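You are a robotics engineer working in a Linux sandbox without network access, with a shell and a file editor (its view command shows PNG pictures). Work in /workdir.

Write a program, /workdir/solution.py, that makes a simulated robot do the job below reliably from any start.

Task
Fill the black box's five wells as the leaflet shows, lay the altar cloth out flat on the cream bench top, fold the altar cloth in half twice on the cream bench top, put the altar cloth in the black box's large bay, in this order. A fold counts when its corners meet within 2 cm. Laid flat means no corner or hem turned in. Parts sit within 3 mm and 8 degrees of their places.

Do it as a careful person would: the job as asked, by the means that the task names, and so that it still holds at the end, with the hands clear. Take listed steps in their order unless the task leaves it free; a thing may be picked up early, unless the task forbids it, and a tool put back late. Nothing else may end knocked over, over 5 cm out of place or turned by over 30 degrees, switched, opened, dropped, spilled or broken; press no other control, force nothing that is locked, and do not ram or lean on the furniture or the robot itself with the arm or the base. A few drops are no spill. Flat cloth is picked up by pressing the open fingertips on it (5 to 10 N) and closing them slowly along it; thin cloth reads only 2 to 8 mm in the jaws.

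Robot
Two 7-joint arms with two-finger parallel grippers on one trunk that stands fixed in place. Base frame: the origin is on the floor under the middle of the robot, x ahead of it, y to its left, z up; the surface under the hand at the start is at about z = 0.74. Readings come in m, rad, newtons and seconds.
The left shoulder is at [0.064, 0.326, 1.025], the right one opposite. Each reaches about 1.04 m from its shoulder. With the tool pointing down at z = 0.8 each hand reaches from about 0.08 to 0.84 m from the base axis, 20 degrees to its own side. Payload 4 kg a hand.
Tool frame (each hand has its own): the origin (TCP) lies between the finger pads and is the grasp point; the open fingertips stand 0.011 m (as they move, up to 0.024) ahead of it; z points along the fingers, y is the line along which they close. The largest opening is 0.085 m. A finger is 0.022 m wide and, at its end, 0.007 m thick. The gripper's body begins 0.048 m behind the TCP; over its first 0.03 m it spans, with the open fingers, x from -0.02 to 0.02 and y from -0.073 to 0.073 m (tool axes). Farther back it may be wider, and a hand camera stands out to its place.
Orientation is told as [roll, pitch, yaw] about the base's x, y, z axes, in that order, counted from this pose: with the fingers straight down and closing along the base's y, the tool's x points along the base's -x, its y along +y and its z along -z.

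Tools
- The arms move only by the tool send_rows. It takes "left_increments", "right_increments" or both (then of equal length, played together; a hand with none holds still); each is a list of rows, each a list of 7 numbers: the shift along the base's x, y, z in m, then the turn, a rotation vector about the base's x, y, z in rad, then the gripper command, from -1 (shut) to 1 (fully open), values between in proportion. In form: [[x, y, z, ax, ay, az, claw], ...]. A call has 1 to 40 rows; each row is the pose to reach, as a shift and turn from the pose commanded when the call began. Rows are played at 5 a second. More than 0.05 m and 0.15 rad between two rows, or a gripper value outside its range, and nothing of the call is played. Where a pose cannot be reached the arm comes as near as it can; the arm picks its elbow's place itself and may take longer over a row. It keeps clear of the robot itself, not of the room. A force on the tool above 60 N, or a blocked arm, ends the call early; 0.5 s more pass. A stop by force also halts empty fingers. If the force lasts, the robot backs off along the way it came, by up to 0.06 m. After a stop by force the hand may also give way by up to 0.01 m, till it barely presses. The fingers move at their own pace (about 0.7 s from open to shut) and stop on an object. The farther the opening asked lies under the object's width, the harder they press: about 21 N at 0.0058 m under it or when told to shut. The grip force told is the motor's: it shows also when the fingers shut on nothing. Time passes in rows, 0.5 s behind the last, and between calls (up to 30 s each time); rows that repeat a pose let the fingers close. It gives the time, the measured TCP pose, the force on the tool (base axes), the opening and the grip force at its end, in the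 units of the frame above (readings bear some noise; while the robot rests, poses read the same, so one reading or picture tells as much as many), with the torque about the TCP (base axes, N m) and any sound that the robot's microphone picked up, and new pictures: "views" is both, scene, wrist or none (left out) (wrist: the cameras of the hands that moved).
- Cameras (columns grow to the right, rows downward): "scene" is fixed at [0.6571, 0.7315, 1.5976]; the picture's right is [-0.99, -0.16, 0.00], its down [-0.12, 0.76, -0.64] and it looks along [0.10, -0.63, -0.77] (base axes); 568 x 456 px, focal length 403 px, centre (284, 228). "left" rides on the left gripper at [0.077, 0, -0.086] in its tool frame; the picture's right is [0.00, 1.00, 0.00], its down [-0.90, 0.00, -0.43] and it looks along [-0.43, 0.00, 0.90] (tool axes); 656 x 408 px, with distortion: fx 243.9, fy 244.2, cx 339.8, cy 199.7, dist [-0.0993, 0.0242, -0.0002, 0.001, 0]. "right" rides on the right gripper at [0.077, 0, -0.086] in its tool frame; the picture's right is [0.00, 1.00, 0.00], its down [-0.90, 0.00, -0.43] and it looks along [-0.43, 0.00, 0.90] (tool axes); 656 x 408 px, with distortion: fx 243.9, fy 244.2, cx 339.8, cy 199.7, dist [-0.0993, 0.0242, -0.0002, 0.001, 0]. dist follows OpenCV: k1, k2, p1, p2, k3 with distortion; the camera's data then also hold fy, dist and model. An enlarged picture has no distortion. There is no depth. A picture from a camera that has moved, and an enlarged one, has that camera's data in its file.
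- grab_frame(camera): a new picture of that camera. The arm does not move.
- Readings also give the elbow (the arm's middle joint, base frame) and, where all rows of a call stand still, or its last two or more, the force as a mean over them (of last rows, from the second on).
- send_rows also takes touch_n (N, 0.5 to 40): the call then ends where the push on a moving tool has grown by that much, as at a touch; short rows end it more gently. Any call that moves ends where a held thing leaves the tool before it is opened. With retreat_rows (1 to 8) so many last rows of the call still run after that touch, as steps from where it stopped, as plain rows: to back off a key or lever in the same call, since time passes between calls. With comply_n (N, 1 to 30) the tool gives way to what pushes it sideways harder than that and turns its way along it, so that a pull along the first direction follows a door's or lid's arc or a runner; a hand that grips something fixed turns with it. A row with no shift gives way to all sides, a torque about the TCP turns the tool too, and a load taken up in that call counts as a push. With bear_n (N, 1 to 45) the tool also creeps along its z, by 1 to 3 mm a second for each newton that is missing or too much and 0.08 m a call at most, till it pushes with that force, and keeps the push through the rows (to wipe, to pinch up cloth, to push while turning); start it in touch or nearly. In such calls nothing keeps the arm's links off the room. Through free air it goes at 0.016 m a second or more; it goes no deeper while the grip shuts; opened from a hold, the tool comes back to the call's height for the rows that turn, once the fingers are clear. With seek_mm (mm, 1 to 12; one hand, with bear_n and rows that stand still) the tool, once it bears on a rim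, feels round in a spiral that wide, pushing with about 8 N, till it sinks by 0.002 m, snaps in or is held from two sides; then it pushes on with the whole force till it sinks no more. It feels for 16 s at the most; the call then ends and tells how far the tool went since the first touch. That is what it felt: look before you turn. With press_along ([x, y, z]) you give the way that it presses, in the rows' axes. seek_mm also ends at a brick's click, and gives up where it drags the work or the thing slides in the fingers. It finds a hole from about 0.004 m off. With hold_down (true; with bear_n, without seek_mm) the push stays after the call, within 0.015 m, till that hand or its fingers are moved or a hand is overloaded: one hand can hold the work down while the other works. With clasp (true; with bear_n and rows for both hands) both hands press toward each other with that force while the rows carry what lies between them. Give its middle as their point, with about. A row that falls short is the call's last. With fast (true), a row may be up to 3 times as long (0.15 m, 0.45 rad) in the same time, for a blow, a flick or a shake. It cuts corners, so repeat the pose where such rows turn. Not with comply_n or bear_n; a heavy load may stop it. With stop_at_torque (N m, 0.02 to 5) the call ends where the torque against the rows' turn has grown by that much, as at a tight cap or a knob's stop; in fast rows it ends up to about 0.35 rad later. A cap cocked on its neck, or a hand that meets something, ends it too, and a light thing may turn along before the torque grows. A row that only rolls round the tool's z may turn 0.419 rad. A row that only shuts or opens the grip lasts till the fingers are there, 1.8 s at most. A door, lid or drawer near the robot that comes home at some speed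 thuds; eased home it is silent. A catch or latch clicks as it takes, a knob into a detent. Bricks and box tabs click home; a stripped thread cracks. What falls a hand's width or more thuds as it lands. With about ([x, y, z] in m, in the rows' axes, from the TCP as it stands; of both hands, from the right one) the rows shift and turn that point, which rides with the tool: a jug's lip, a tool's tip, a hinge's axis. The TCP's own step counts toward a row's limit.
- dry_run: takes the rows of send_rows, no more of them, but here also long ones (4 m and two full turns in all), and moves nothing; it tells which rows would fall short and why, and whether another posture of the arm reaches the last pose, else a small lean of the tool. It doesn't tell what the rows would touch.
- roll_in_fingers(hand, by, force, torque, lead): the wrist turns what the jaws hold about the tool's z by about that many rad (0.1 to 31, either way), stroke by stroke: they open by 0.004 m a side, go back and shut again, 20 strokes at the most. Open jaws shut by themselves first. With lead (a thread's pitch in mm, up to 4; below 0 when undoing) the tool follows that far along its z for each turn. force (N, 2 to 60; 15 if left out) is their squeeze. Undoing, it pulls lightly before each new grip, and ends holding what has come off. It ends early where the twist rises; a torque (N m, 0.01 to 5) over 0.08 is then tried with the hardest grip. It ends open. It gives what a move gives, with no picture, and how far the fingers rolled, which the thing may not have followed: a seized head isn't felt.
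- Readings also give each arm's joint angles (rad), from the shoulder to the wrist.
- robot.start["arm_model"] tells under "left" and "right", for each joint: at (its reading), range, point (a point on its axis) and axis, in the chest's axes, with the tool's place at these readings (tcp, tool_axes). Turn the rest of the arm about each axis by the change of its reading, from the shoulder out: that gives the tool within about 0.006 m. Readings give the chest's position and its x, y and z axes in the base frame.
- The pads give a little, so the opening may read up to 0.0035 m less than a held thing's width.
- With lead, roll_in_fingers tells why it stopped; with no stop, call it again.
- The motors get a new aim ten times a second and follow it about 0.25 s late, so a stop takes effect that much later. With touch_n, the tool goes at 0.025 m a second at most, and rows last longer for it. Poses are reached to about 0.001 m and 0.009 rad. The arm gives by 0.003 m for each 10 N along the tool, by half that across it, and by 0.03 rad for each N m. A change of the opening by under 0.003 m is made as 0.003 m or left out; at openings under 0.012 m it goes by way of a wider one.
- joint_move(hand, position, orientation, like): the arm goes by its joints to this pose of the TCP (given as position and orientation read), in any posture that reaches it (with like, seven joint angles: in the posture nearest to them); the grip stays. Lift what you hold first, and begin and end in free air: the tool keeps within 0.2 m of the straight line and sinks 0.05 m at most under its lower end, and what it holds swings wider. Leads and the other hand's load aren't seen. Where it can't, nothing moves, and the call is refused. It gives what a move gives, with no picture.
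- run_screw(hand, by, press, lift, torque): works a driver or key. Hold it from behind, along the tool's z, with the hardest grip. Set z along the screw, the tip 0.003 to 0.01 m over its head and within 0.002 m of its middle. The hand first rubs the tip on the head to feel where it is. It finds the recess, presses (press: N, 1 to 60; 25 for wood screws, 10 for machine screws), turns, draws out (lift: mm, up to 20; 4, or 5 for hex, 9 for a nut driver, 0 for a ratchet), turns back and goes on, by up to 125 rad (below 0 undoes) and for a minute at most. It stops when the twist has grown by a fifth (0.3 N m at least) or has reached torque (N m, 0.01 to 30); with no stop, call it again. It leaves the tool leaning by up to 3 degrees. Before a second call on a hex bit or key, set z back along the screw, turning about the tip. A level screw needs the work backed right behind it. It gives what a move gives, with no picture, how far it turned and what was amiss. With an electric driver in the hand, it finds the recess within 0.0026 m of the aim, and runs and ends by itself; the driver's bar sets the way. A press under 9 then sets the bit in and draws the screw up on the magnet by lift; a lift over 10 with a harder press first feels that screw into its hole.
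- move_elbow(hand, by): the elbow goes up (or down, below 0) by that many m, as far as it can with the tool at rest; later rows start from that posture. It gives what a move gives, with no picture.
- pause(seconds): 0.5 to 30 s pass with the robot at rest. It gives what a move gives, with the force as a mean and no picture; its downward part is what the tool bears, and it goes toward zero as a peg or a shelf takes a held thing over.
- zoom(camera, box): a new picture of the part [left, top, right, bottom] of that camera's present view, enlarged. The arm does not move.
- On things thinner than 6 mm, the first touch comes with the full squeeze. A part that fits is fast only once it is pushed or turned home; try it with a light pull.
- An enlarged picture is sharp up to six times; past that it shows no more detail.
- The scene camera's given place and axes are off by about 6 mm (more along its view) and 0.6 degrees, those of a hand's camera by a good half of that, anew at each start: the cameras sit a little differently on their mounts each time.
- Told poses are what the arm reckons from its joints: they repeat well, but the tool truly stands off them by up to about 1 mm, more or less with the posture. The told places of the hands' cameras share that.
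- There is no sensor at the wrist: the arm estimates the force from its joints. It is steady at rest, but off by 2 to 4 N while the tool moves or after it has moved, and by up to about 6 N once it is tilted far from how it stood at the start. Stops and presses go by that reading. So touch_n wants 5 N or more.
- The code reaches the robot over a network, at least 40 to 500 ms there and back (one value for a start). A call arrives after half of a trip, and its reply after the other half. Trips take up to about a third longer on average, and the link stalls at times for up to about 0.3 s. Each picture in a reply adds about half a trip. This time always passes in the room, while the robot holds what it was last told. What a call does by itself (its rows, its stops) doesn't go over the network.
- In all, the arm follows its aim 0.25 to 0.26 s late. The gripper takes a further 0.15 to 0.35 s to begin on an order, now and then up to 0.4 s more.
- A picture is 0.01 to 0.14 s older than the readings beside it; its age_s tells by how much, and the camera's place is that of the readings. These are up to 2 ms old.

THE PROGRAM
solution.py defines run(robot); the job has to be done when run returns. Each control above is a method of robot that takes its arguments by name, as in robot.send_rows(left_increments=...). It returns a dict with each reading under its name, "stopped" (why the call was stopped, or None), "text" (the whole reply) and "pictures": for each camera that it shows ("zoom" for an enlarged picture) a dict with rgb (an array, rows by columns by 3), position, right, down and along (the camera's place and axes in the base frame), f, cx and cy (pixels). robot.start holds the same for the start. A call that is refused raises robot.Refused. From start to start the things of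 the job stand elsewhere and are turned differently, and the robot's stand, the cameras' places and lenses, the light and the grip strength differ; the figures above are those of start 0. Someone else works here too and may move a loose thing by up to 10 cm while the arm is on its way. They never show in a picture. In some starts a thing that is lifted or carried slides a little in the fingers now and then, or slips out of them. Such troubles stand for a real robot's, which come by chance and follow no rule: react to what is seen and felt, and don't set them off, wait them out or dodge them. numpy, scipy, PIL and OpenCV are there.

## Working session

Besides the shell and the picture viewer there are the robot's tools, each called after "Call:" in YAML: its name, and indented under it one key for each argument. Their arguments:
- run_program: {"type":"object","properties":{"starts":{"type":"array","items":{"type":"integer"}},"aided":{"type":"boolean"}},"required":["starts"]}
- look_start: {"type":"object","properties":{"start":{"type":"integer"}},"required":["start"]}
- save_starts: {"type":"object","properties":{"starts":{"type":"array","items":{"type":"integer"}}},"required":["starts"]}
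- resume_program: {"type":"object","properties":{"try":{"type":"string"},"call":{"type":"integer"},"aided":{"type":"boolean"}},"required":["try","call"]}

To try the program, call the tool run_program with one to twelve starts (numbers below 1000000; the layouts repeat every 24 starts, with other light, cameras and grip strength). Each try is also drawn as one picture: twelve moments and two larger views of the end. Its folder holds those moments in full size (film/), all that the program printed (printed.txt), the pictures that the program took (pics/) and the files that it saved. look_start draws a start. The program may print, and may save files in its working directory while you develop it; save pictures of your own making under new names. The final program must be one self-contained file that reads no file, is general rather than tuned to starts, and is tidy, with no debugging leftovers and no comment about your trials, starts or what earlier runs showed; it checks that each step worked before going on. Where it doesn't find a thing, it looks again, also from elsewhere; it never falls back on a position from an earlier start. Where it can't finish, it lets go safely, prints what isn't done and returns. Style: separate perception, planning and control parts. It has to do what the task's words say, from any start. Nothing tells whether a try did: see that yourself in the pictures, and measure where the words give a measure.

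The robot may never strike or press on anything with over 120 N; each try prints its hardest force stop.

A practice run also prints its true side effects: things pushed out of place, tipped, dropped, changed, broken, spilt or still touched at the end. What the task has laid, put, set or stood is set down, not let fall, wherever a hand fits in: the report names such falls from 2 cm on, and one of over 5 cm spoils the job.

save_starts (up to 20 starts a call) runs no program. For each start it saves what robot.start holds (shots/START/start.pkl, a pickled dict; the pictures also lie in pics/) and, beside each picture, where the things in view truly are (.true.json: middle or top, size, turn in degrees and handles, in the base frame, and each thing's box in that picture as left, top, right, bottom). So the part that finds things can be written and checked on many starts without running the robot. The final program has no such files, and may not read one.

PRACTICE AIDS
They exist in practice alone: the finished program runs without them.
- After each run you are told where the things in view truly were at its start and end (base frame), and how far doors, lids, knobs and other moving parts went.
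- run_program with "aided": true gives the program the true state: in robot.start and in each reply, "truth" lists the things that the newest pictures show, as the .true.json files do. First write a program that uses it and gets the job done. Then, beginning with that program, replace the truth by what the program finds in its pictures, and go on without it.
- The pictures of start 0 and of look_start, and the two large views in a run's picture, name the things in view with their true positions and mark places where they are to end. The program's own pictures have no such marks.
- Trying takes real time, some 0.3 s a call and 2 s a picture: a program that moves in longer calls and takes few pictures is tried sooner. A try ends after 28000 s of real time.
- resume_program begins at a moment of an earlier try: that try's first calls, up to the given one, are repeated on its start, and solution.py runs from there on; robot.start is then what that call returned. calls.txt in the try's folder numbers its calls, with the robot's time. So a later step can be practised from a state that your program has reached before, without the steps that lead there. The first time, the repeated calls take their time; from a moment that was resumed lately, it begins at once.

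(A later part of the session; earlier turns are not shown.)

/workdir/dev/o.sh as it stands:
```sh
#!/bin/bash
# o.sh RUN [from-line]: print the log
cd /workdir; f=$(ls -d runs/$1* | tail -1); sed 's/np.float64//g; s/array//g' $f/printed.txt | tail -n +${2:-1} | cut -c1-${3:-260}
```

```bash
cd /workdir; dev/o.sh 074 1 200 | grep -v "^\[.*\] survey"
```

```text
[145.2] edge Frame(origin=([0.49, 0.  , 0.  ]), yaw=(0.0)) Frame(origin=([ 0.48814847, -0.00076087,  0.        ]), yaw=(-0.0015586781747290528))
[148.8]  open 0.33 top 0.812 (0.578 0.473 0.742) (0.596 0.325 0.741) (0.648 0.278 0.741) (0.799 0.430 0.741) 01:149 02:207 03:225 12:70 13:229 23:214
[148.8] flat? False [0.7617, 1.0044, 0.1543, 0.1869] 0.1322 [([0.757, 0.451], -1.6, (0.62)), ([0.595, 0.326], 1.35, (1.0)), ([0.648, 0.278], 0.81, (0.98)), ([0.799, 0.353], 3.04, (0.68)), ([0.797, 0.4
[148.8] wipe {'left': ([0.601, 0.353], [0.652, 0.115])}
[162.0] wiped {'left': [0.0007, 0.0015, 0.0037, -2.6, 1.7, 7.1]}
[162.0]  open 0.65 top 0.782 (0.488 0.338 0.741) (0.678 0.111 0.742) (0.782 0.195 0.741) (0.789 0.422 0.741) 01:296 02:327 03:313 12:134 13:330 23:227
[166.8]  open 0.65 top 0.782 (0.488 0.338 0.741) (0.675 0.110 0.743) (0.782 0.195 0.741) (0.790 0.422 0.741) 01:295 02:327 03:313 12:137 13:333 23:227
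[166.8] flat? False [0.2755, 0.2698, 0.2419, 0.3078] 0.0882 [([0.673, 0.11], 2.3, (0.7)), ([0.78, 0.196], 1.99, (1.0)), ([0.788, 0.419], -2.24, (0.86))]
[172.0] corner right Corner(point=([0.67293596, 0.10973496, 0.742     ]), inward=2.2997168182504844, merit=(0.6964506665260295)) Corner(point=([0.67340492, 0.10991803, 0.742     ]), inward=2.291501366
[184.5] pinch {'right': [0.0001, 0.0021, 0.001, 0.004, (8.4)]}
[186.0] eased [0.0032]
[186.0]  open 0.62 top 0.782 (0.487 0.329 0.741) (0.669 0.110 0.741) (0.783 0.195 0.741) (0.787 0.422 0.741) 01:285 02:325 03:314 12:142 13:334 23:227
[186.0] corner left Corner(point=([0.78827997, 0.41887551, 0.742     ]), inward=-2.240417326007101, merit=(0.8565789595139641)) Corner(point=([0.78569684, 0.41955936, 0.742     ]), inward=-2.179324383
[198.6] pinch {'left': [0.0017, -0.0009, 0.003, 0.0, (8.6)]}
[200.0] eased [0.0]
[200.0]  open 0.58 top 0.782 (0.494 0.330 0.741) (0.669 0.110 0.741) (0.801 0.212 0.741) (0.769 0.436 0.741) 01:281 02:329 03:295 12:167 13:341 23:226
[203.2] released open 0.59 top 0.782 (0.494 0.330 0.741) (0.669 0.110 0.741) (0.801 0.212 0.741) (0.782 0.430 0.741) 01:281 02:329 03:305 12:167 13:339 23:219
[205.8] corner left Corner(point=([0.78569684, 0.41955936, 0.742     ]), inward=-2.17932438352999, merit=(0.9337636847492836)) Corner(point=([0.78048392, 0.42666091, 0.742     ]), inward=-2.0488971507
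[218.1] pinch {'left': [0.0007, 0.0004, 0.0012, 0.0027, (9.0)]}
[219.5] eased [0.0027]
[219.5]  open 0.57 top 0.782 (0.500 0.335 0.741) (0.670 0.110 0.741) (0.800 0.212 0.741) (0.779 0.433 0.753) 01:282 02:324 03:296 12:165 13:341 23:222
[225.6] stretched 0.2437 [([-1.9, -0.9,  0.5]), ([-1. ,  2.8, -2. ])] [0.0027, 0.0027]
[225.6]  open 0.5 top 0.857 (0.526 0.294 0.741) (0.632 0.158 0.817) (0.837 0.204 0.741) (0.744 0.387 0.817) 01:188 02:324 03:249 12:223 13:255 23:219
[229.7] hang open 0.22 top 1.068 (0.790 0.213 0.832) (0.832 0.110 1.020) (0.862 0.241 0.834) (0.836 0.364 1.028) 01:218 02:77 03:252 12:229 13:254 23:231
[234.6] laid open 0.37 top 0.802 (0.656 0.172 0.741) (0.536 0.113 0.741) (0.763 0.221 0.741) (0.529 0.353 0.741) 01:134 02:118 03:221 12:251 13:240 23:269
[238.1] released open 0.38 top 0.803 (0.656 0.172 0.741) (0.536 0.104 0.741) (0.763 0.220 0.741) (0.533 0.360 0.741) 01:138 02:117 03:225 12:255 13:256 23:269
[243.0]  open 0.38 top 0.803 (0.656 0.172 0.741) (0.536 0.104 0.741) (0.763 0.220 0.741) (0.533 0.360 0.741) 01:138 02:117 03:225 12:255 13:256 23:269
[243.0] flat? False [0.245, 0.2957, 0.2528, 0.3299] 0.0849 [([0.534, 0.379], -0.61, (0.68)), ([0.517, 0.097], 0.39, (0.46)), ([0.76, 0.219], 2.97, (0.99))]
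[243.0] wipe {'right': ([0.732, 0.224], [0.646, -0.038])}
[254.5] wiped {'right': [0.0012, 0.0014, 0.0012, 0.4, 4.9, 8.3]}
[254.5]  open 0.41 top 0.79 (0.588 0.087 0.741) (0.473 0.115 0.703) (0.646 -0.046 0.740) (0.725 0.245 0.741) 01:124 02:145 03:209 12:239 13:286 23:302
[257.4]  open 0.41 top 0.791 (0.588 0.087 0.741) (0.472 0.115 0.703) (0.642 -0.046 0.741) (0.727 0.245 0.741) 01:125 02:144 03:210 12:237 13:289 23:303
[259.7]  open 0.41 top 0.791 (0.588 0.087 0.741) (0.472 0.115 0.703) (0.642 -0.046 0.741) (0.727 0.245 0.741) 01:125 02:144 03:210 12:237 13:289 23:303
[259.7] flat? False [0.3022, 0.2725, 0.2568, 0.2924] 0.1216 [([0.727, 0.242], -2.18, (0.7)), ([0.641, -0.045], 1.8, (0.62))]
[259.7] wipe {'left': ([0.711, 0.219], [0.646, 0.372])}
[271.7] wiped {'left': [0.0014, -0.0008, 0.0023, -1.0, -0.3, 6.7]}
[271.7]  open 0.48 top 0.784 (0.604 0.151 0.741) (0.481 0.087 0.714) (0.720 0.093 0.741) (0.668 0.404 0.743) 01:141 02:130 03:261 12:241 13:369 23:315
[276.5]  open 0.48 top 0.778 (0.604 0.151 0.741) (0.480 0.087 0.714) (0.720 0.093 0.741) (0.666 0.402 0.741) 01:142 02:130 03:259 12:242 13:367 23:314
[279.5]  open 0.48 top 0.778 (0.604 0.151 0.741) (0.480 0.087 0.714) (0.720 0.093 0.741) (0.666 0.402 0.741) 01:142 02:130 03:259 12:242 13:367 23:314
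[279.5] flat? False [0.295, 0.2589, 0.319, 0.2406] 0.1232 [([0.665, 0.4], -1.93, (0.99)), ([0.718, 0.095], 2.49, (0.54))]
[279.5] wipe {'left': ([0.655, 0.374], [0.646, 0.477])}
[291.7] wiped {'left': [0.0008, -0.0018, 0.0015, -1.4, 0.2, 6.5]}
[291.7]  open 0.5 top 0.778 (0.616 0.239 0.741) (0.492 0.141 0.741) (0.743 0.202 0.741) (0.653 0.503 0.742) 01:158 02:132 03:267 12:258 13:396 23:314
[296.6]  open 0.5 top 0.778 (0.616 0.239 0.741) (0.492 0.141 0.741) (0.744 0.203 0.741) (0.654 0.503 0.741) 01:158 02:133 03:267 12:260 13:397 23:313
[296.6] flat? False [0.3147, 0.2771, 0.3164, 0.2627] 0.1325 [([0.741, 0.203], 2.59, (0.64)), ([0.655, 0.499], -1.85, (1.0))]
[296.6] wipe {'left': ([0.647, 0.472], [0.647, 0.568])}
[308.3] wiped {'left': [0.001, -0.0009, 0.0019, -1.6, -0.8, 6.0]}
[308.3]  open 0.5 top 0.779 (0.632 0.329 0.741) (0.517 0.224 0.741) (0.763 0.303 0.741) (0.649 0.595 0.743) 01:156 02:134 03:267 12:258 13:394 23:313
[313.3]  open 0.5 top 0.778 (0.632 0.329 0.741) (0.517 0.224 0.741) (0.763 0.303 0.741) (0.649 0.595 0.741) 01:156 02:134 03:267 12:258 13:394 23:313
[313.3] flat? False [0.33, 0.3081, 0.3175, 0.261] 0.1397 [([0.65, 0.591], -1.73, (0.97)), ([0.761, 0.304], 2.68, (0.69))]
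[326.7] pinch {'left': [0.0018, 0.0003, 0.0027, 0.008, (9.1)]}
[328.1] eased [0.0027]
[328.1]  open 0.46 top 0.778 (0.632 0.329 0.741) (0.518 0.224 0.741) (0.766 0.314 0.741) (0.648 0.592 0.741) 01:155 02:135 03:263 12:264 13:390 23:302
[334.0] hang open 0.19 top 1.203 (0.685 -0.185 0.963) (0.581 -0.230 0.856) (0.658 -0.211 0.954) (0.647 -0.105 1.155) 01:156 02:39 03:211 12:126 13:331 23:228
[339.2] laid open 0.46 top 0.78 (0.674 0.103 0.741) (0.571 -0.073 0.741) (0.659 0.036 0.746) (0.653 0.300 0.741) 01:204 02:69 03:198 12:140 13:382 23:264
[342.7] released open 0.47 top 0.779 (0.674 0.103 0.741) (0.571 -0.073 0.741) (0.659 0.036 0.746) (0.677 0.296 0.741) 01:204 02:69 03:193 12:140 13:384 23:261
[347.1]  open 0.47 top 0.779 (0.674 0.103 0.741) (0.571 -0.073 0.741) (0.659 0.036 0.746) (0.677 0.296 0.741) 01:204 02:69 03:193 12:140 13:384 23:261
[347.1] flat? False [0.1744, 0.397, 0.1647, 0.4143] 0.0834 [([0.676, 0.293], -2.18, (0.36))]
[347.1] wipe {'left': ([0.66, 0.27], [0.648, 0.348])}
[358.0] wiped {'left': [0.0013, -0.0016, 0.0022, -1.3, -1.6, 7.8]}
[358.0]  open 0.5 top 0.778 (0.677 0.163 0.741) (0.578 -0.015 0.741) (0.668 0.084 0.741) (0.642 0.371 0.742) 01:204 02:80 03:211 12:134 13:391 23:288
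[361.8]  open 0.5 top 0.777 (0.677 0.164 0.741) (0.578 -0.014 0.741) (0.668 0.084 0.741) (0.644 0.369 0.741) 01:204 02:81 03:208 12:133 13:389 23:286
[361.8] flat? False [0.1825, 0.4001, 0.1943, 0.4155] 0.0952 [([0.642, 0.367], -1.59, (0.97)), ([0.754, 0.077], 2.77, (0.59))]
[361.8] wipe {'left': ([0.642, 0.339], [0.648, 0.416])}
[372.7] wiped {'left': [0.0001, -0.0015, 0.0014, -2.5, -1.8, 8.7]}
[372.7]  open 0.5 top 0.779 (0.678 0.237 0.741) (0.570 0.036 0.741) (0.671 0.150 0.741) (0.647 0.442 0.742) 01:228 02:87 03:207 12:152 13:413 23:293
[377.6]  open 0.5 top 0.777 (0.677 0.239 0.741) (0.570 0.037 0.741) (0.671 0.152 0.741) (0.648 0.444 0.741) 01:229 02:87 03:207 12:153 13:414 23:293
[377.6] flat? False [0.371, 0.174, 0.371, 0.2064] 0.0971 [([0.648, 0.442], -1.67, (0.92)), ([0.569, 0.037], 1.28, (0.59)), ([0.755, 0.147], 2.76, (0.46))]
[377.6] wipe {'left': ([0.645, 0.414], [0.648, 0.49])}
[388.7] wiped {'left': [-0.0002, -0.0011, 0.0019, -2.8, -1.3, 5.6]}
[388.7]  open 0.51 top 0.778 (0.679 0.311 0.741) (0.571 0.109 0.741) (0.673 0.224 0.741) (0.646 0.516 0.741) 01:229 02:87 03:208 12:154 13:414 23:293
[393.5]  open 0.5 top 0.777 (0.679 0.311 0.741) (0.571 0.109 0.741) (0.673 0.224 0.741) (0.648 0.516 0.741) 01:229 02:87 03:207 12:154 13:414 23:293
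[393.5] flat? False [0.3688, 0.011, 0.416, 0.2049] 0.1543 [([0.649, 0.512], -1.67, (0.77)), ([0.57, 0.109], 1.28, (0.71)), ([0.754, 0.222], 2.77, (0.31))]
[411.3] pinch {'left': [0.0015, 0.0003, 0.0025, 0.0027, (9.6)]}
[412.7] eased [0.0027]
[412.7]  open 0.47 top 0.778 (0.679 0.311 0.741) (0.571 0.110 0.741) (0.673 0.225 0.741) (0.652 0.514 0.742) 01:228 02:86 03:205 12:154 13:412 23:290
[418.3] hang open 0.17 top 1.202 (0.666 -0.211 0.961) (0.575 -0.194 0.838) (0.670 -0.209 0.938) (0.649 -0.103 1.156) 01:154 02:23 03:224 12:139 13:339 23:243
[424.3] laid open 0.32 top 0.792 (0.679 0.049 0.741) (0.613 0.016 0.741) (0.718 0.067 0.741) (0.660 0.294 0.741) 01:74 02:43 03:246 12:117 13:282 23:234
[427.2] released open 0.34 top 0.791 (0.678 0.047 0.741) (0.613 0.016 0.741) (0.719 0.068 0.741) (0.684 0.289 0.741) 01:72 02:46 03:242 12:118 13:282 23:224
[431.1]  open 0.34 top 0.791 (0.678 0.047 0.741) (0.613 0.016 0.741) (0.719 0.068 0.741) (0.684 0.289 0.741) 01:72 02:46 03:242 12:118 13:282 23:224
[431.1] flat? False [0.3023, 0.1443, 0.3164, 0.1673] 0.071 [([0.733, 0.06], -2.96, (0.71)), ([0.682, 0.289], -2.52, (0.38)), ([0.601, -0.025], 1.03, (0.72))]
[431.1] wipe {'right': ([0.615, -0.001], [0.647, -0.111])}
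[440.6] wiped {'right': [0.0003, 0.002, 0.0046, -0.5, 4.8, 10.0]}
[440.6]  open 0.38 top 0.778 (0.689 -0.016 0.741) (0.642 -0.095 0.740) (0.732 -0.007 0.741) (0.635 0.197 0.741) 01:92 02:44 03:220 12:126 13:292 23:226
[443.8]  open 0.38 top 0.778 (0.689 -0.016 0.741) (0.641 -0.093 0.741) (0.732 -0.008 0.741) (0.635 0.197 0.741) 01:91 02:44 03:220 12:125 13:290 23:227
[443.8] flat? False [0.3109, 0.1623, 0.2694, 0.1727] 0.0608 [([0.746, -0.016], -2.89, (1.0)), ([0.633, 0.195], -1.99, (0.77)), ([0.638, -0.141], 1.34, (0.87))]
[443.8] wipe {'left': ([0.622, 0.17], [0.647, 0.287])}
[454.4] wiped {'left': [0.0005, -0.0017, 0.0026, -2.0, -1.0, 6.9]}
[454.4]  open 0.39 top 0.791 (0.671 0.041 0.761) (0.618 0.001 0.741) (0.732 0.076 0.741) (0.655 0.312 0.741) 01:69 02:73 03:272 12:136 13:313 23:248
[458.9]  open 0.38 top 0.789 (0.673 0.041 0.761) (0.618 0.001 0.741) (0.733 0.076 0.741) (0.656 0.308 0.741) 01:71 02:72 03:268 12:137 13:309 23:244
[458.9] flat? False [0.3021, 0.1391, 0.301, 0.1659] 0.0678 [([0.749, 0.07], -2.87, (0.63)), ([0.655, 0.306], -1.88, (0.99)), ([0.628, -0.033], 1.2, (0.82))]
[458.9] wipe {'left': ([0.647, 0.28], [0.649, 0.393])}
[469.5] wiped {'left': [0.0002, -0.0004, 0.0026, -1.1, -2.4, 7.3]}
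[469.5]  open 0.47 top 0.781 (0.683 0.145 0.773) (0.650 0.047 0.741) (0.758 0.189 0.741) (0.652 0.420 0.741) 01:108 02:93 03:279 12:178 13:373 23:254
[474.4]  open 0.46 top 0.78 (0.682 0.144 0.772) (0.650 0.047 0.741) (0.758 0.189 0.741) (0.652 0.417 0.741) 01:107 02:94 03:276 12:178 13:370 23:251
[474.4] flat? False [0.3301, 0.1649, 0.3091, 0.2138] 0.0928 [([0.773, 0.181], -2.85, (0.66)), ([0.651, 0.416], -1.7, (1.0)), ([0.569, 0.1], 0.48, (0.67))]
[474.4] wipe {'left': ([0.647, 0.388], [0.65, 0.484])}
[485.4] wiped {'left': [0.0017, -0.002, 0.0026, -2.0, -1.3, 7.1]}
[485.4]  open 0.55 top 0.779 (0.722 0.236 0.741) (0.617 0.098 0.741) (0.776 0.250 0.741) (0.653 0.510 0.741) 01:173 02:56 03:283 12:220 13:414 23:288
[490.2]  open 0.56 top 0.778 (0.722 0.236 0.741) (0.617 0.098 0.741) (0.777 0.250 0.741) (0.652 0.507 0.741) 01:173 02:57 03:280 12:221 13:410 23:286
[490.2] flat? False [0.3102, 0.2815, 0.2959, 0.2778] 0.1132 [([0.652, 0.504], -1.64, (0.92)), ([0.546, 0.184], 0.15, (0.69)), ([0.614, 0.098], 1.4, (0.42)), ([0.809, 0.242], 3.03, (0.8))]
[511.2] pinch {'left': [-0.0004, 0.0011, 0.0015, 0.0027, (9.5)]}
[512.6] eased [0.0027]
[512.6]  open 0.57 top 0.774 (0.723 0.244 0.741) (0.615 0.107 0.741) (0.797 0.257 0.741) (0.647 0.495 0.774) 01:174 02:75 03:264 12:236 13:391 23:283
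[518.0] hang open 0.19 top 1.186 (0.662 -0.136 0.903) (0.651 -0.224 0.787) (0.676 -0.149 0.911) (0.638 -0.099 1.186) 01:146 02:21 03:286 12:147 13:418 23:282
[523.4] laid open 0.42 top 0.782 (0.668 0.098 0.741) (0.650 -0.098 0.741) (0.668 0.108 0.762) (0.643 0.295 0.776) 01:197 02:23 03:202 12:208 13:395 23:189
[526.2] released open 0.43 top 0.781 (0.668 0.098 0.741) (0.650 -0.098 0.741) (0.667 0.107 0.762) (0.651 0.308 0.757) 01:197 02:23 03:211 12:207 13:406 23:202
[530.6]  open 0.43 top 0.781 (0.668 0.098 0.741) (0.650 -0.098 0.741) (0.667 0.107 0.762) (0.651 0.308 0.757) 01:197 02:23 03:211 12:207 13:406 23:202
[530.6] flat? False [0.115, 0.3956, 0.1686, 0.3383] 0.0625 []
[543.5] pinch {'left': [0.0005, -0.0019, 0.0034, 0.0036, (8.4)]}
[544.9] eased [0.0024]
[544.9]  open 0.4 top 0.774 (0.664 0.095 0.741) (0.653 -0.088 0.741) (0.646 0.087 0.742) (0.671 0.279 0.741) 01:183 02:20 03:184 12:175 13:367 23:194
[549.9] hang open 0.16 top 1.196 (0.647 0.374 0.991) (0.595 0.316 1.022) (0.630 0.301 1.064) (0.676 0.369 0.964) 01:84 02:105 03:40 12:57 13:113 23:129
[555.5] laid open 0.23 top 0.784 (0.688 0.086 0.747) (0.577 0.024 0.742) (0.610 0.001 0.743) (0.732 0.067 0.741) 01:127 02:115 03:48 12:40 13:161 23:139
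[558.4] released open 0.25 top 0.787 (0.687 0.088 0.745) (0.576 0.027 0.741) (0.610 0.001 0.742) (0.732 0.067 0.742) 01:127 02:116 03:50 12:43 13:161 23:139
[563.0]  open 0.25 top 0.787 (0.687 0.088 0.745) (0.576 0.027 0.741) (0.610 0.001 0.742) (0.732 0.067 0.742) 01:127 02:116 03:50 12:43 13:161 23:139
[566.4]  open 0.25 top 0.787 (0.687 0.088 0.745) (0.576 0.027 0.741) (0.610 0.001 0.742) (0.732 0.067 0.742) 01:127 02:116 03:50 12:43 13:161 23:139
[566.4] flat? False [0.2574, 0.0664, 0.0632, 0.2077] 0.2211 [([0.731, 0.066], -2.59, (1.0)), ([0.686, 0.087], -1.58, (0.68)), ([0.575, 0.025], -0.79, (0.45)), ([0.569, -0.084], 0.4, (0.27)), ([0.728, 
[566.4] wipe {'left': ([0.707, 0.051], [0.649, 0.246])}
[578.5] wiped {'left': [-0.0001, -0.0008, 0.0041, -1.2, -2.0, 5.7]}
[578.5]  open 0.28 top 0.803 (0.611 0.257 0.741) (0.558 0.112 0.741) (0.602 0.115 0.743) (0.670 0.263 0.743) 01:154 02:142 03:59 12:44 13:188 23:163
[582.9]  open 0.28 top 0.803 (0.608 0.256 0.741) (0.558 0.112 0.741) (0.602 0.115 0.743) (0.670 0.263 0.743) 01:152 02:141 03:62 12:44 13:188 23:163
[582.9] flat? False [0.2281, 0.0911, 0.2331, 0.1709] 0.0499 [([0.668, 0.262], -2.07, (1.0)), ([0.607, 0.253], -0.92, (0.78)), ([0.557, 0.112], -0.14, (0.71))]
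[582.9] wipe {'left': ([0.655, 0.238], [0.649, 0.404])}
[594.8] wiped {'left': [-0.0001, -0.0015, 0.0054, -1.9, -1.8, 6.6]}
[594.8]  open 0.3 top 0.801 (0.610 0.418 0.741) (0.551 0.212 0.741) (0.594 0.234 0.744) (0.672 0.420 0.741) 01:214 02:185 03:62 12:48 13:241 23:202
[599.9]  open 0.3 top 0.8 (0.606 0.416 0.741) (0.551 0.212 0.741) (0.594 0.234 0.744) (0.671 0.420 0.743) 01:211 02:182 03:65 12:48 13:240 23:201
[599.9] flat? False [0.1533, 0.2343, 0.18, 0.2257] 0.0621 [([0.669, 0.419], -2.17, (1.0)), ([0.606, 0.415], -0.96, (0.79)), ([0.551, 0.211], 0.27, (0.75))]
[599.9] wipe {'left': ([0.653, 0.396], [0.649, 0.55])}
[611.1] wiped {'left': [-0.0002, -0.001, 0.0053, -3.5, -2.3, 7.1]}
[611.1]  open 0.38 top 0.79 (0.610 0.566 0.741) (0.587 0.263 0.741) (0.605 0.316 0.746) (0.675 0.566 0.742) 01:304 02:250 03:65 12:56 13:316 23:260
[615.6]  open 0.37 top 0.788 (0.606 0.565 0.741) (0.587 0.263 0.741) (0.604 0.316 0.746) (0.674 0.566 0.743) 01:303 02:249 03:68 12:56 13:315 23:260
[615.6] flat? False [0.3128, 0.1359, 0.1301, 0.1873] 0.0508 [([0.673, 0.565], -2.21, (0.95)), ([0.607, 0.563], -1.01, (0.78)), ([0.586, 0.263], 0.9, (0.6))]
[615.6] wipe {'left': ([0.656, 0.542], [0.649, 0.676])}
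[627.5] wiped {'left': [0.0, -0.0017, 0.0046, -1.5, 0.3, 6.1]}
[627.5]  open 0.37 top 0.79 (0.603 0.688 0.741) (0.606 0.386 0.741) (0.620 0.440 0.745) (0.670 0.698 0.741) 01:302 02:249 03:68 12:56 13:318 23:263
[633.1]  open 0.37 top 0.789 (0.602 0.688 0.741) (0.606 0.386 0.741) (0.620 0.440 0.745) (0.669 0.697 0.743) 01:302 02:249 03:68 12:56 13:317 23:262
[633.1] flat? False [0.2953, 0.1387, 0.16, 0.1555] 0.058 [([0.601, 0.685], -0.86, (0.77)), ([0.605, 0.386], 0.99, (0.87)), ([0.669, 0.696], -2.05, (0.88))]
[633.1] wipe {'left': ([0.656, 0.671], [0.65, 0.805])}
[645.2] wiped {'left': [0.0009, -0.0013, 0.0045, -0.9, -3.4, 6.0]}
[645.2]  open 0.37 top 0.79 (0.601 0.807 0.741) (0.644 0.511 0.741) (0.649 0.569 0.745) (0.663 0.830 0.737) 01:299 02:243 03:66 12:58 13:320 23:261
[648.8]  open 0.38 top 0.789 (0.600 0.809 0.741) (0.644 0.511 0.741) (0.649 0.569 0.744) (0.663 0.829 0.736) 01:301 02:245 03:66 12:58 13:319 23:260
[651.3]  open 0.38 top 0.789 (0.600 0.809 0.741) (0.644 0.511 0.741) (0.649 0.569 0.744) (0.663 0.829 0.736) 01:301 02:245 03:66 12:58 13:319 23:260
[651.3] flat? False [0.3121, 0.1374, 0.2826, 0.1315] 0.0459 [([0.645, 0.512], 1.08, (0.43))]
[668.9] pinch {'left': [0.0014, 0.0011, 0.0013, 0.0032, (8.9)]}
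[670.3] eased [0.0027]
[670.3]  open 0.34 top 0.79 (0.596 0.799 0.741) (0.646 0.512 0.753) (0.659 0.565 0.743) (0.663 0.824 0.738) 01:292 02:242 03:72 12:55 13:313 23:259
[678.5] hang open 0.16 top 1.193 (0.686 -0.175 0.939) (0.652 -0.103 1.166) (0.683 -0.169 0.950) (0.597 -0.229 0.830) 01:241 02:13 03:151 12:228 13:363 23:159
[683.8] laid open 0.3 top 0.799 (0.682 0.036 0.751) (0.650 0.302 0.749) (0.671 0.137 0.752) (0.582 -0.058 0.742) 01:268 02:102 03:138 12:166 13:366 23:215
[686.9] released open 0.33 top 0.799 (0.682 0.036 0.751) (0.655 0.312 0.741) (0.672 0.135 0.755) (0.582 -0.058 0.742) 01:277 02:100 03:138 12:178 13:377 23:213
[691.3]  open 0.33 top 0.799 (0.682 0.036 0.751) (0.655 0.312 0.741) (0.672 0.135 0.755) (0.582 -0.058 0.742) 01:277 02:100 03:138 12:178 13:377 23:213
[691.3] flat? False [0.3571, 0.1752, 0.2248, 0.1194] 0.0599 [([0.653, 0.31], -1.69, (0.82)), ([0.581, -0.057], 0.76, (0.98)), ([0.689, 0.013], 2.55, (0.56))]
[691.3] wipe {'right': ([0.601, -0.038], [0.646, -0.106])}
[701.5] wiped {'right': [-0.0001, 0.0024, 0.0034, -0.9, 3.7, 7.6]}
[701.5]  open 0.36 top 0.797 (0.690 0.007 0.744) (0.596 0.256 0.741) (0.665 0.092 0.756) (0.643 -0.133 0.743) 01:266 02:89 03:148 12:179 13:392 23:226
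[701.5] stop the cloth would not lie flat
[701.5] end open 0.36 top 0.797 (0.690 0.007 0.744) (0.596 0.256 0.741) (0.665 0.092 0.756) (0.643 -0.133 0.743) 01:266 02:89 03:148 12:179 13:392 23:226
[701.5] cpu 12.6019 real 1952.0899
```

```bash
cd /workdir; for r in runs/0[23]*_start* runs/04[0-3]_start*; do n=$(grep -c SEATED $r/printed.txt); [ $n -gt 0 ] && echo "$(basename $r) seated $n lost $(grep -c LOST $r/printed.txt) moved $(grep -c 'BOX MOVED' $r/printed.txt) gauged $(grep -c gauged $r/printed.txt) grips $(grep -c '\] grip' $r/printed.txt) t $(tail -1 $r/calls.txt | cut -d' ' -f2)"; done; grep -h -E "LOST|grip |MOVED|SEATED|insert" runs/041_start4/printed.txt | cut -c1-110 | head -50
```

```text
040_start10 seated 5 lost 0 moved 0 gauged 0 grips 5 t 136.4
040_start3 seated 5 lost 0 moved 0 gauged 0 grips 5 t 131.9
040_start6 seated 2 lost 0 moved 3 gauged 0 grips 10 t 287.0
040_start7 seated 5 lost 0 moved 0 gauged 0 grips 5 t 162.9
040_start8 seated 5 lost 0 moved 0 gauged 0 grips 5 t 138.8
041_start4 seated 5 lost 0 moved 0 gauged 1 grips 14 t 625.2
[149.1] grip 0.0317
[175.7] grip 0.0317
[201.7] grip 0.0319
[212.7] insert 0 -0.0 [-1.4, -1.0, 1.6] TRUE [0.83, -0.432, 0.781] tilt 0 yaw 177.0 z [0.752, 0.81]
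[215.1] SEATED votive candle [0.8299, -0.4324, 0.752] TRUE [0.83, -0.432, 0.781] tilt 0 yaw 177.0 z [0.752, 0.
[312.1] grip 0.0257
[341.6] grip 0.0257
[366.8] grip 0.0257
[376.9] insert 0 0.0 [-2.1, 0.1, 1.0] TRUE [0.788, -0.43, 0.791] tilt 0 yaw -77.0 z [0.752, 0.83]
[380.0] SEATED moon oil bottle [0.7886, -0.4303, 0.752] TRUE [0.788, -0.43, 0.791] tilt 0 yaw -77.0 z [0.752, 
[394.0] grip 0.0293
[426.4] grip 0.0295
[452.2] grip 0.0295
[460.7] insert 0 -0.0001 [-1.8, 0.1, 1.8] TRUE [0.746, -0.428, 0.783] tilt 0 yaw -60.0 z [0.752, 0.814]
[463.8] SEATED rose salt jar [0.7472, -0.4283, 0.752] TRUE [0.746, -0.428, 0.783] tilt 0 yaw -60.0 z [0.752, 0
[479.5] grip 0.0276
[511.3] grip 0.0276
[537.5] grip 0.024
[546.5] insert 0 0.0165 [-2.9, 0.5, 0.5] TRUE [0.706, -0.426, 0.805] tilt 0 yaw -123.0 z [0.769, 0.841]
[566.7] insert 1 0.0009 [-1.9, 0.9, 1.3] TRUE [0.707, -0.426, 0.788] tilt 0 yaw -123.0 z [0.752, 0.824]
[569.0] SEATED jade point [0.7067, -0.4262, 0.752] TRUE [0.707, -0.426, 0.788] tilt 0 yaw -123.0 z [0.752, 0.8
[584.2] grip 0.0252
[610.4] grip 0.0252
[620.3] insert 0 0.0001 [-2.3, 0.4, 1.8] TRUE [0.668, -0.424, 0.784] tilt 0 yaw -98.0 z [0.752, 0.817]
[622.6] SEATED incense tube [0.6678, -0.4242, 0.752] TRUE [0.668, -0.424, 0.784] tilt 0 yaw -98.0 z [0.752, 0.
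```

```bash
cd /workdir; cut -c1-200 runs/040_start6/printed.txt | sed 's/array//g; s/np.float64//g' | grep -v noted | head -60; ls runs | sed -n '1,48p' | tr '\n' ' '
```

```text
[  0.0] bench Frame(origin=([ 0.49321228, -0.00519785,  0.        ]), yaw=(-0.010538385890928797))
[ 26.3] calib 3 [0.0014, -0.001, 0.0044, -0.001, 0.0024, 0.0002] 0.0002
[ 31.4] inspect votive candle [0.5601, -0.3757, 0.74] True -> ([0.5606, -0.3746, 0.74], [0.0, 0.0, 1.0], 7e-05) TRUE [0.562, -0.375, 0.769] tilt 0 yaw -106.0 z [0.74, 0.798]
[ 35.5] take [-0.0003, 0.0005, -0.0004] room 0.0107
[ 37.5] grip 0.0316
[ 39.4] in hand 0.824 [-0.0009, 0.0] 0.0007 [0.0213, 0.0014, 0.9998] 0.0003 TRUE d [0.0007, 0.0] dz -0.0005 tilt 0
[ 47.1] insert 0 [-0.0001, -0.0001, 0.0] [0.0, 2.9, -0.7] TRUE [0.796, -0.391, 0.781] tilt 0 yaw -126.0 z [0.752, 0.81]
[ 49.4] SEATED votive candle [0.7946, -0.391, 0.752] TRUE [0.796, -0.391, 0.781] tilt 0 yaw -126.0 z [0.752, 0.81]
[ 52.6] inspect moon oil bottle [0.55, -0.2384, 0.74] True -> ([0.5492, -0.239, 0.74], [0.0, 0.0, 1.0], 0.00018) TRUE [0.551, -0.239, 0.779] tilt 0 yaw -92.0 z [0.74, 0.818]
[ 56.9] take [0.0002, 0.0002, 0.0] room 0.0209
[ 58.2] grip 0.0259
[ 60.3] in hand 0.824 [-0.0015, -0.0] -0.0032 [0.0917, 0.0044, 0.9958] 0.0025 TRUE d [0.0012, 0.0001] dz -0.0003 tilt 0
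[ 66.3] insert 0 [0.0006, -0.0001, -0.0002] [-1.3, -0.2, 3.8] TRUE [0.755, -0.391, 0.791] tilt 0 yaw -92.0 z [0.752, 0.83]
[ 69.0] SEATED moon oil bottle [0.7524, -0.3908, 0.752] TRUE [0.755, -0.391, 0.791] tilt 0 yaw -92.0 z [0.752, 0.83]
[ 71.2] inspect rose salt jar [0.6458, -0.4852, 0.74] True -> ([0.6462, -0.4857, 0.74], [0.0, 0.0, 1.0], 4e-05) TRUE [0.648, -0.486, 0.771] tilt 0 yaw -102.0 z [0.74, 0.802]
[ 75.0] take [-0.0004, 0.0002, -0.0003] room 0.0241
[ 76.8] grip 0.0297
[ 78.8] in hand 0.786 [0.0014, 0.0] -0.0131 [-0.0378, -0.0038, 0.9993] 0.0007 TRUE d [0.0005, 0.0006] dz -0.0135 tilt 1
[ 83.7] insert 0 [0.0028, -0.0004, 0.0291] [-0.1, 0.9, -0.4] TRUE [0.71, -0.393, 0.8] tilt 26 yaw -98.0 z [0.765, 0.835]
[ 85.2] BOX MOVED Frame(origin=([ 0.71070516, -0.26145948,  0.745     ]), yaw=(-1.5419439842674556)) Frame(origin=([ 0.76523365, -0.25263072,  0.745     ]), yaw=(-1.44818
[ 85.2] in hand 0.842 [0.0016, -0.0] -0.0085 [0.0076, -0.0043, 1.0] 0.0007 TRUE d [-0.0049, 0.0004] dz -0.0162 tilt 26
[ 90.8] insert 1 [0.0035, 0.0004, 0.0295] [-0.2, 1.6, -1.7] TRUE [0.776, -0.383, 0.802] tilt 34 yaw -92.0 z [0.767, 0.837]
[108.2] seek [0.0051, 0.0057, 0.0242] time_s: 108.2
left_position: [0.4597, 0.3701, 1.0253]
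left_orientation: [0.0, 0.199, 3.139]
left_contact_force: [0.3, 1.1, 0.4]
left_mean force: [0.46, 1.33, 0.32]
left_moment: [-0.23, 0.16, -0.16]
left_opening: 0.0853
left_finger_force: 0.0
left_joint angles: [-0.258, 0.12, -0.154, 1.824, -0.003, 1
[110.4] BOX MOVED Frame(origin=([ 0.76523365, -0.25263072,  0.745     ]), yaw=(-1.4481841746882922)) Frame(origin=([ 0.75686936, -0.24802634,  0.745     ]), yaw=(-1.46926
[110.4] in hand 0.842 [0.0022, -0.0] -0.0017 [-0.0717, -0.0161, 0.9973] 0.0022 TRUE d [-0.0072, 0.0007] dz -0.0139 tilt 39
[115.7] insert 2 [0.0046, -0.0, 0.0268] [0.0, -0.1, -2.3] TRUE [0.764, -0.379, 0.803] tilt 54 yaw -91.0 z [0.77, 0.835]
[122.0] stop stopped in row 2 (right hand): it sank and bears again, or is held from two sides; the commanded pose is now the measured one []
[122.0] seek [0.0063, 0.0034, 0.0202] time_s: 122.0
left_position: [0.46, 0.3699, 1.0252]
left_orientation: [0.0, 0.199, 3.139]
left_contact_force: [0.6, 0.8, 1.2]
left_mean force: [0.57, 0.66, 1.1]
left_moment: [-0.3, 0.16, -0.02]
left_opening: 0.0853
left_finger_force: 0.0
left_joint angles: [-0.258, 0.12, -0.154, 1.824, -0.003, 1.002
[122.0] put on bench True [0.7221, -0.4836, 0.7909] [0.3556, -0.2393, -0.9035]
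[126.9] touch [0.0033, -0.0021, -0.0081] [-0.033, 0.922, 0.206, 1.429, 0.08, 0.396, -0.524]
[135.1] inspect rose salt jar [0.7318, -0.4898, 0.7319] True -> None TRUE [0.72, -0.481, 0.755] tilt 90 yaw -123.0 z [0.737, 0.773]
[135.1] BOX MOVED Frame(origin=([ 0.75686936, -0.24802634,  0.745     ]), yaw=(-1.4692661137456664)) Frame(origin=([ 0.7547992 , -0.24762186,  0.745     ]), yaw=(-1.47003
[141.4] inspect rose salt jar [0.6917, -0.4636, 0.755] False -> ([0.6921, -0.4641, 0.7567], [0.84, -0.55, -0.01], 0.00049) TRUE [0.72, -0.481, 0.755] tilt 90 yaw -123.0 z [0.737, 0.773]
[146.8] take [-0.0002, 0.0007, -0.0013] room 0.0235
[148.2] grip 0.0292
[148.2] put on bench False [0.7287, -0.4881, 0.7646] [0.0017, -0.0011, -1.0]
[152.0] touch [0.0003, 0.0001, 0.0016] [-0.279, 1.199, -0.15, 0.717, 0.15, 1.232, -0.408]
[163.4] inspect rose salt jar [0.7033, -0.4712, 0.7569] False -> ([0.703, -0.4712, 0.7559], [0.83, -0.55, -0.01], 0.00044) TRUE [0.73, -0.488, 0.755] tilt 90 yaw -123.0 z [0.737, 0.772]
[168.9] take [0.0007, -0.0001, -0.0001] room 0.0293
[170.8] grip 0.0292
[170.8] put on bench False [0.7292, -0.4884, 0.7651] [0.0028, 0.0006, -1.0]
[174.9] touch [0.0007, 0.0002, 0.0006] [-0.367, 1.236, -0.468, 0.705, 0.461, 1.267, -0.522]
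[185.7] inspect rose salt jar [0.7038, -0.471, 0.7559] False -> ([0.7038, -0.4714, 0.7562], [0.84, -0.55, -0.01], 0.00044) TRUE [0.731, -0.488, 0.755] tilt 90 yaw -123.0 z [0.737, 0.772]
[191.2] take [-0.0002, 0.0006, -0.0] room 0.0296
003_start13 004_start9 005_start9 006_start9 007_start9 008_start9 009_start9 010_start9 011_start9 012_start9 013_start9 014_start12 014_start18 014_start19 014_start9 015_start9 016_start9 017_start9 018_start9 019_start9 020_start9 021_start9 022_start9 023_start9 024_start9 025_start9 026_start9 027_start9 028_start9 029_start9 030_start9 031_start9 032_start9 033_start9 034_start9 035_start9 036_start0 036_start1 036_start16 036_start2 037_start3 037_start4 037_start5 038_start4 039_start9 040_start10 040_start3 040_start6 
```

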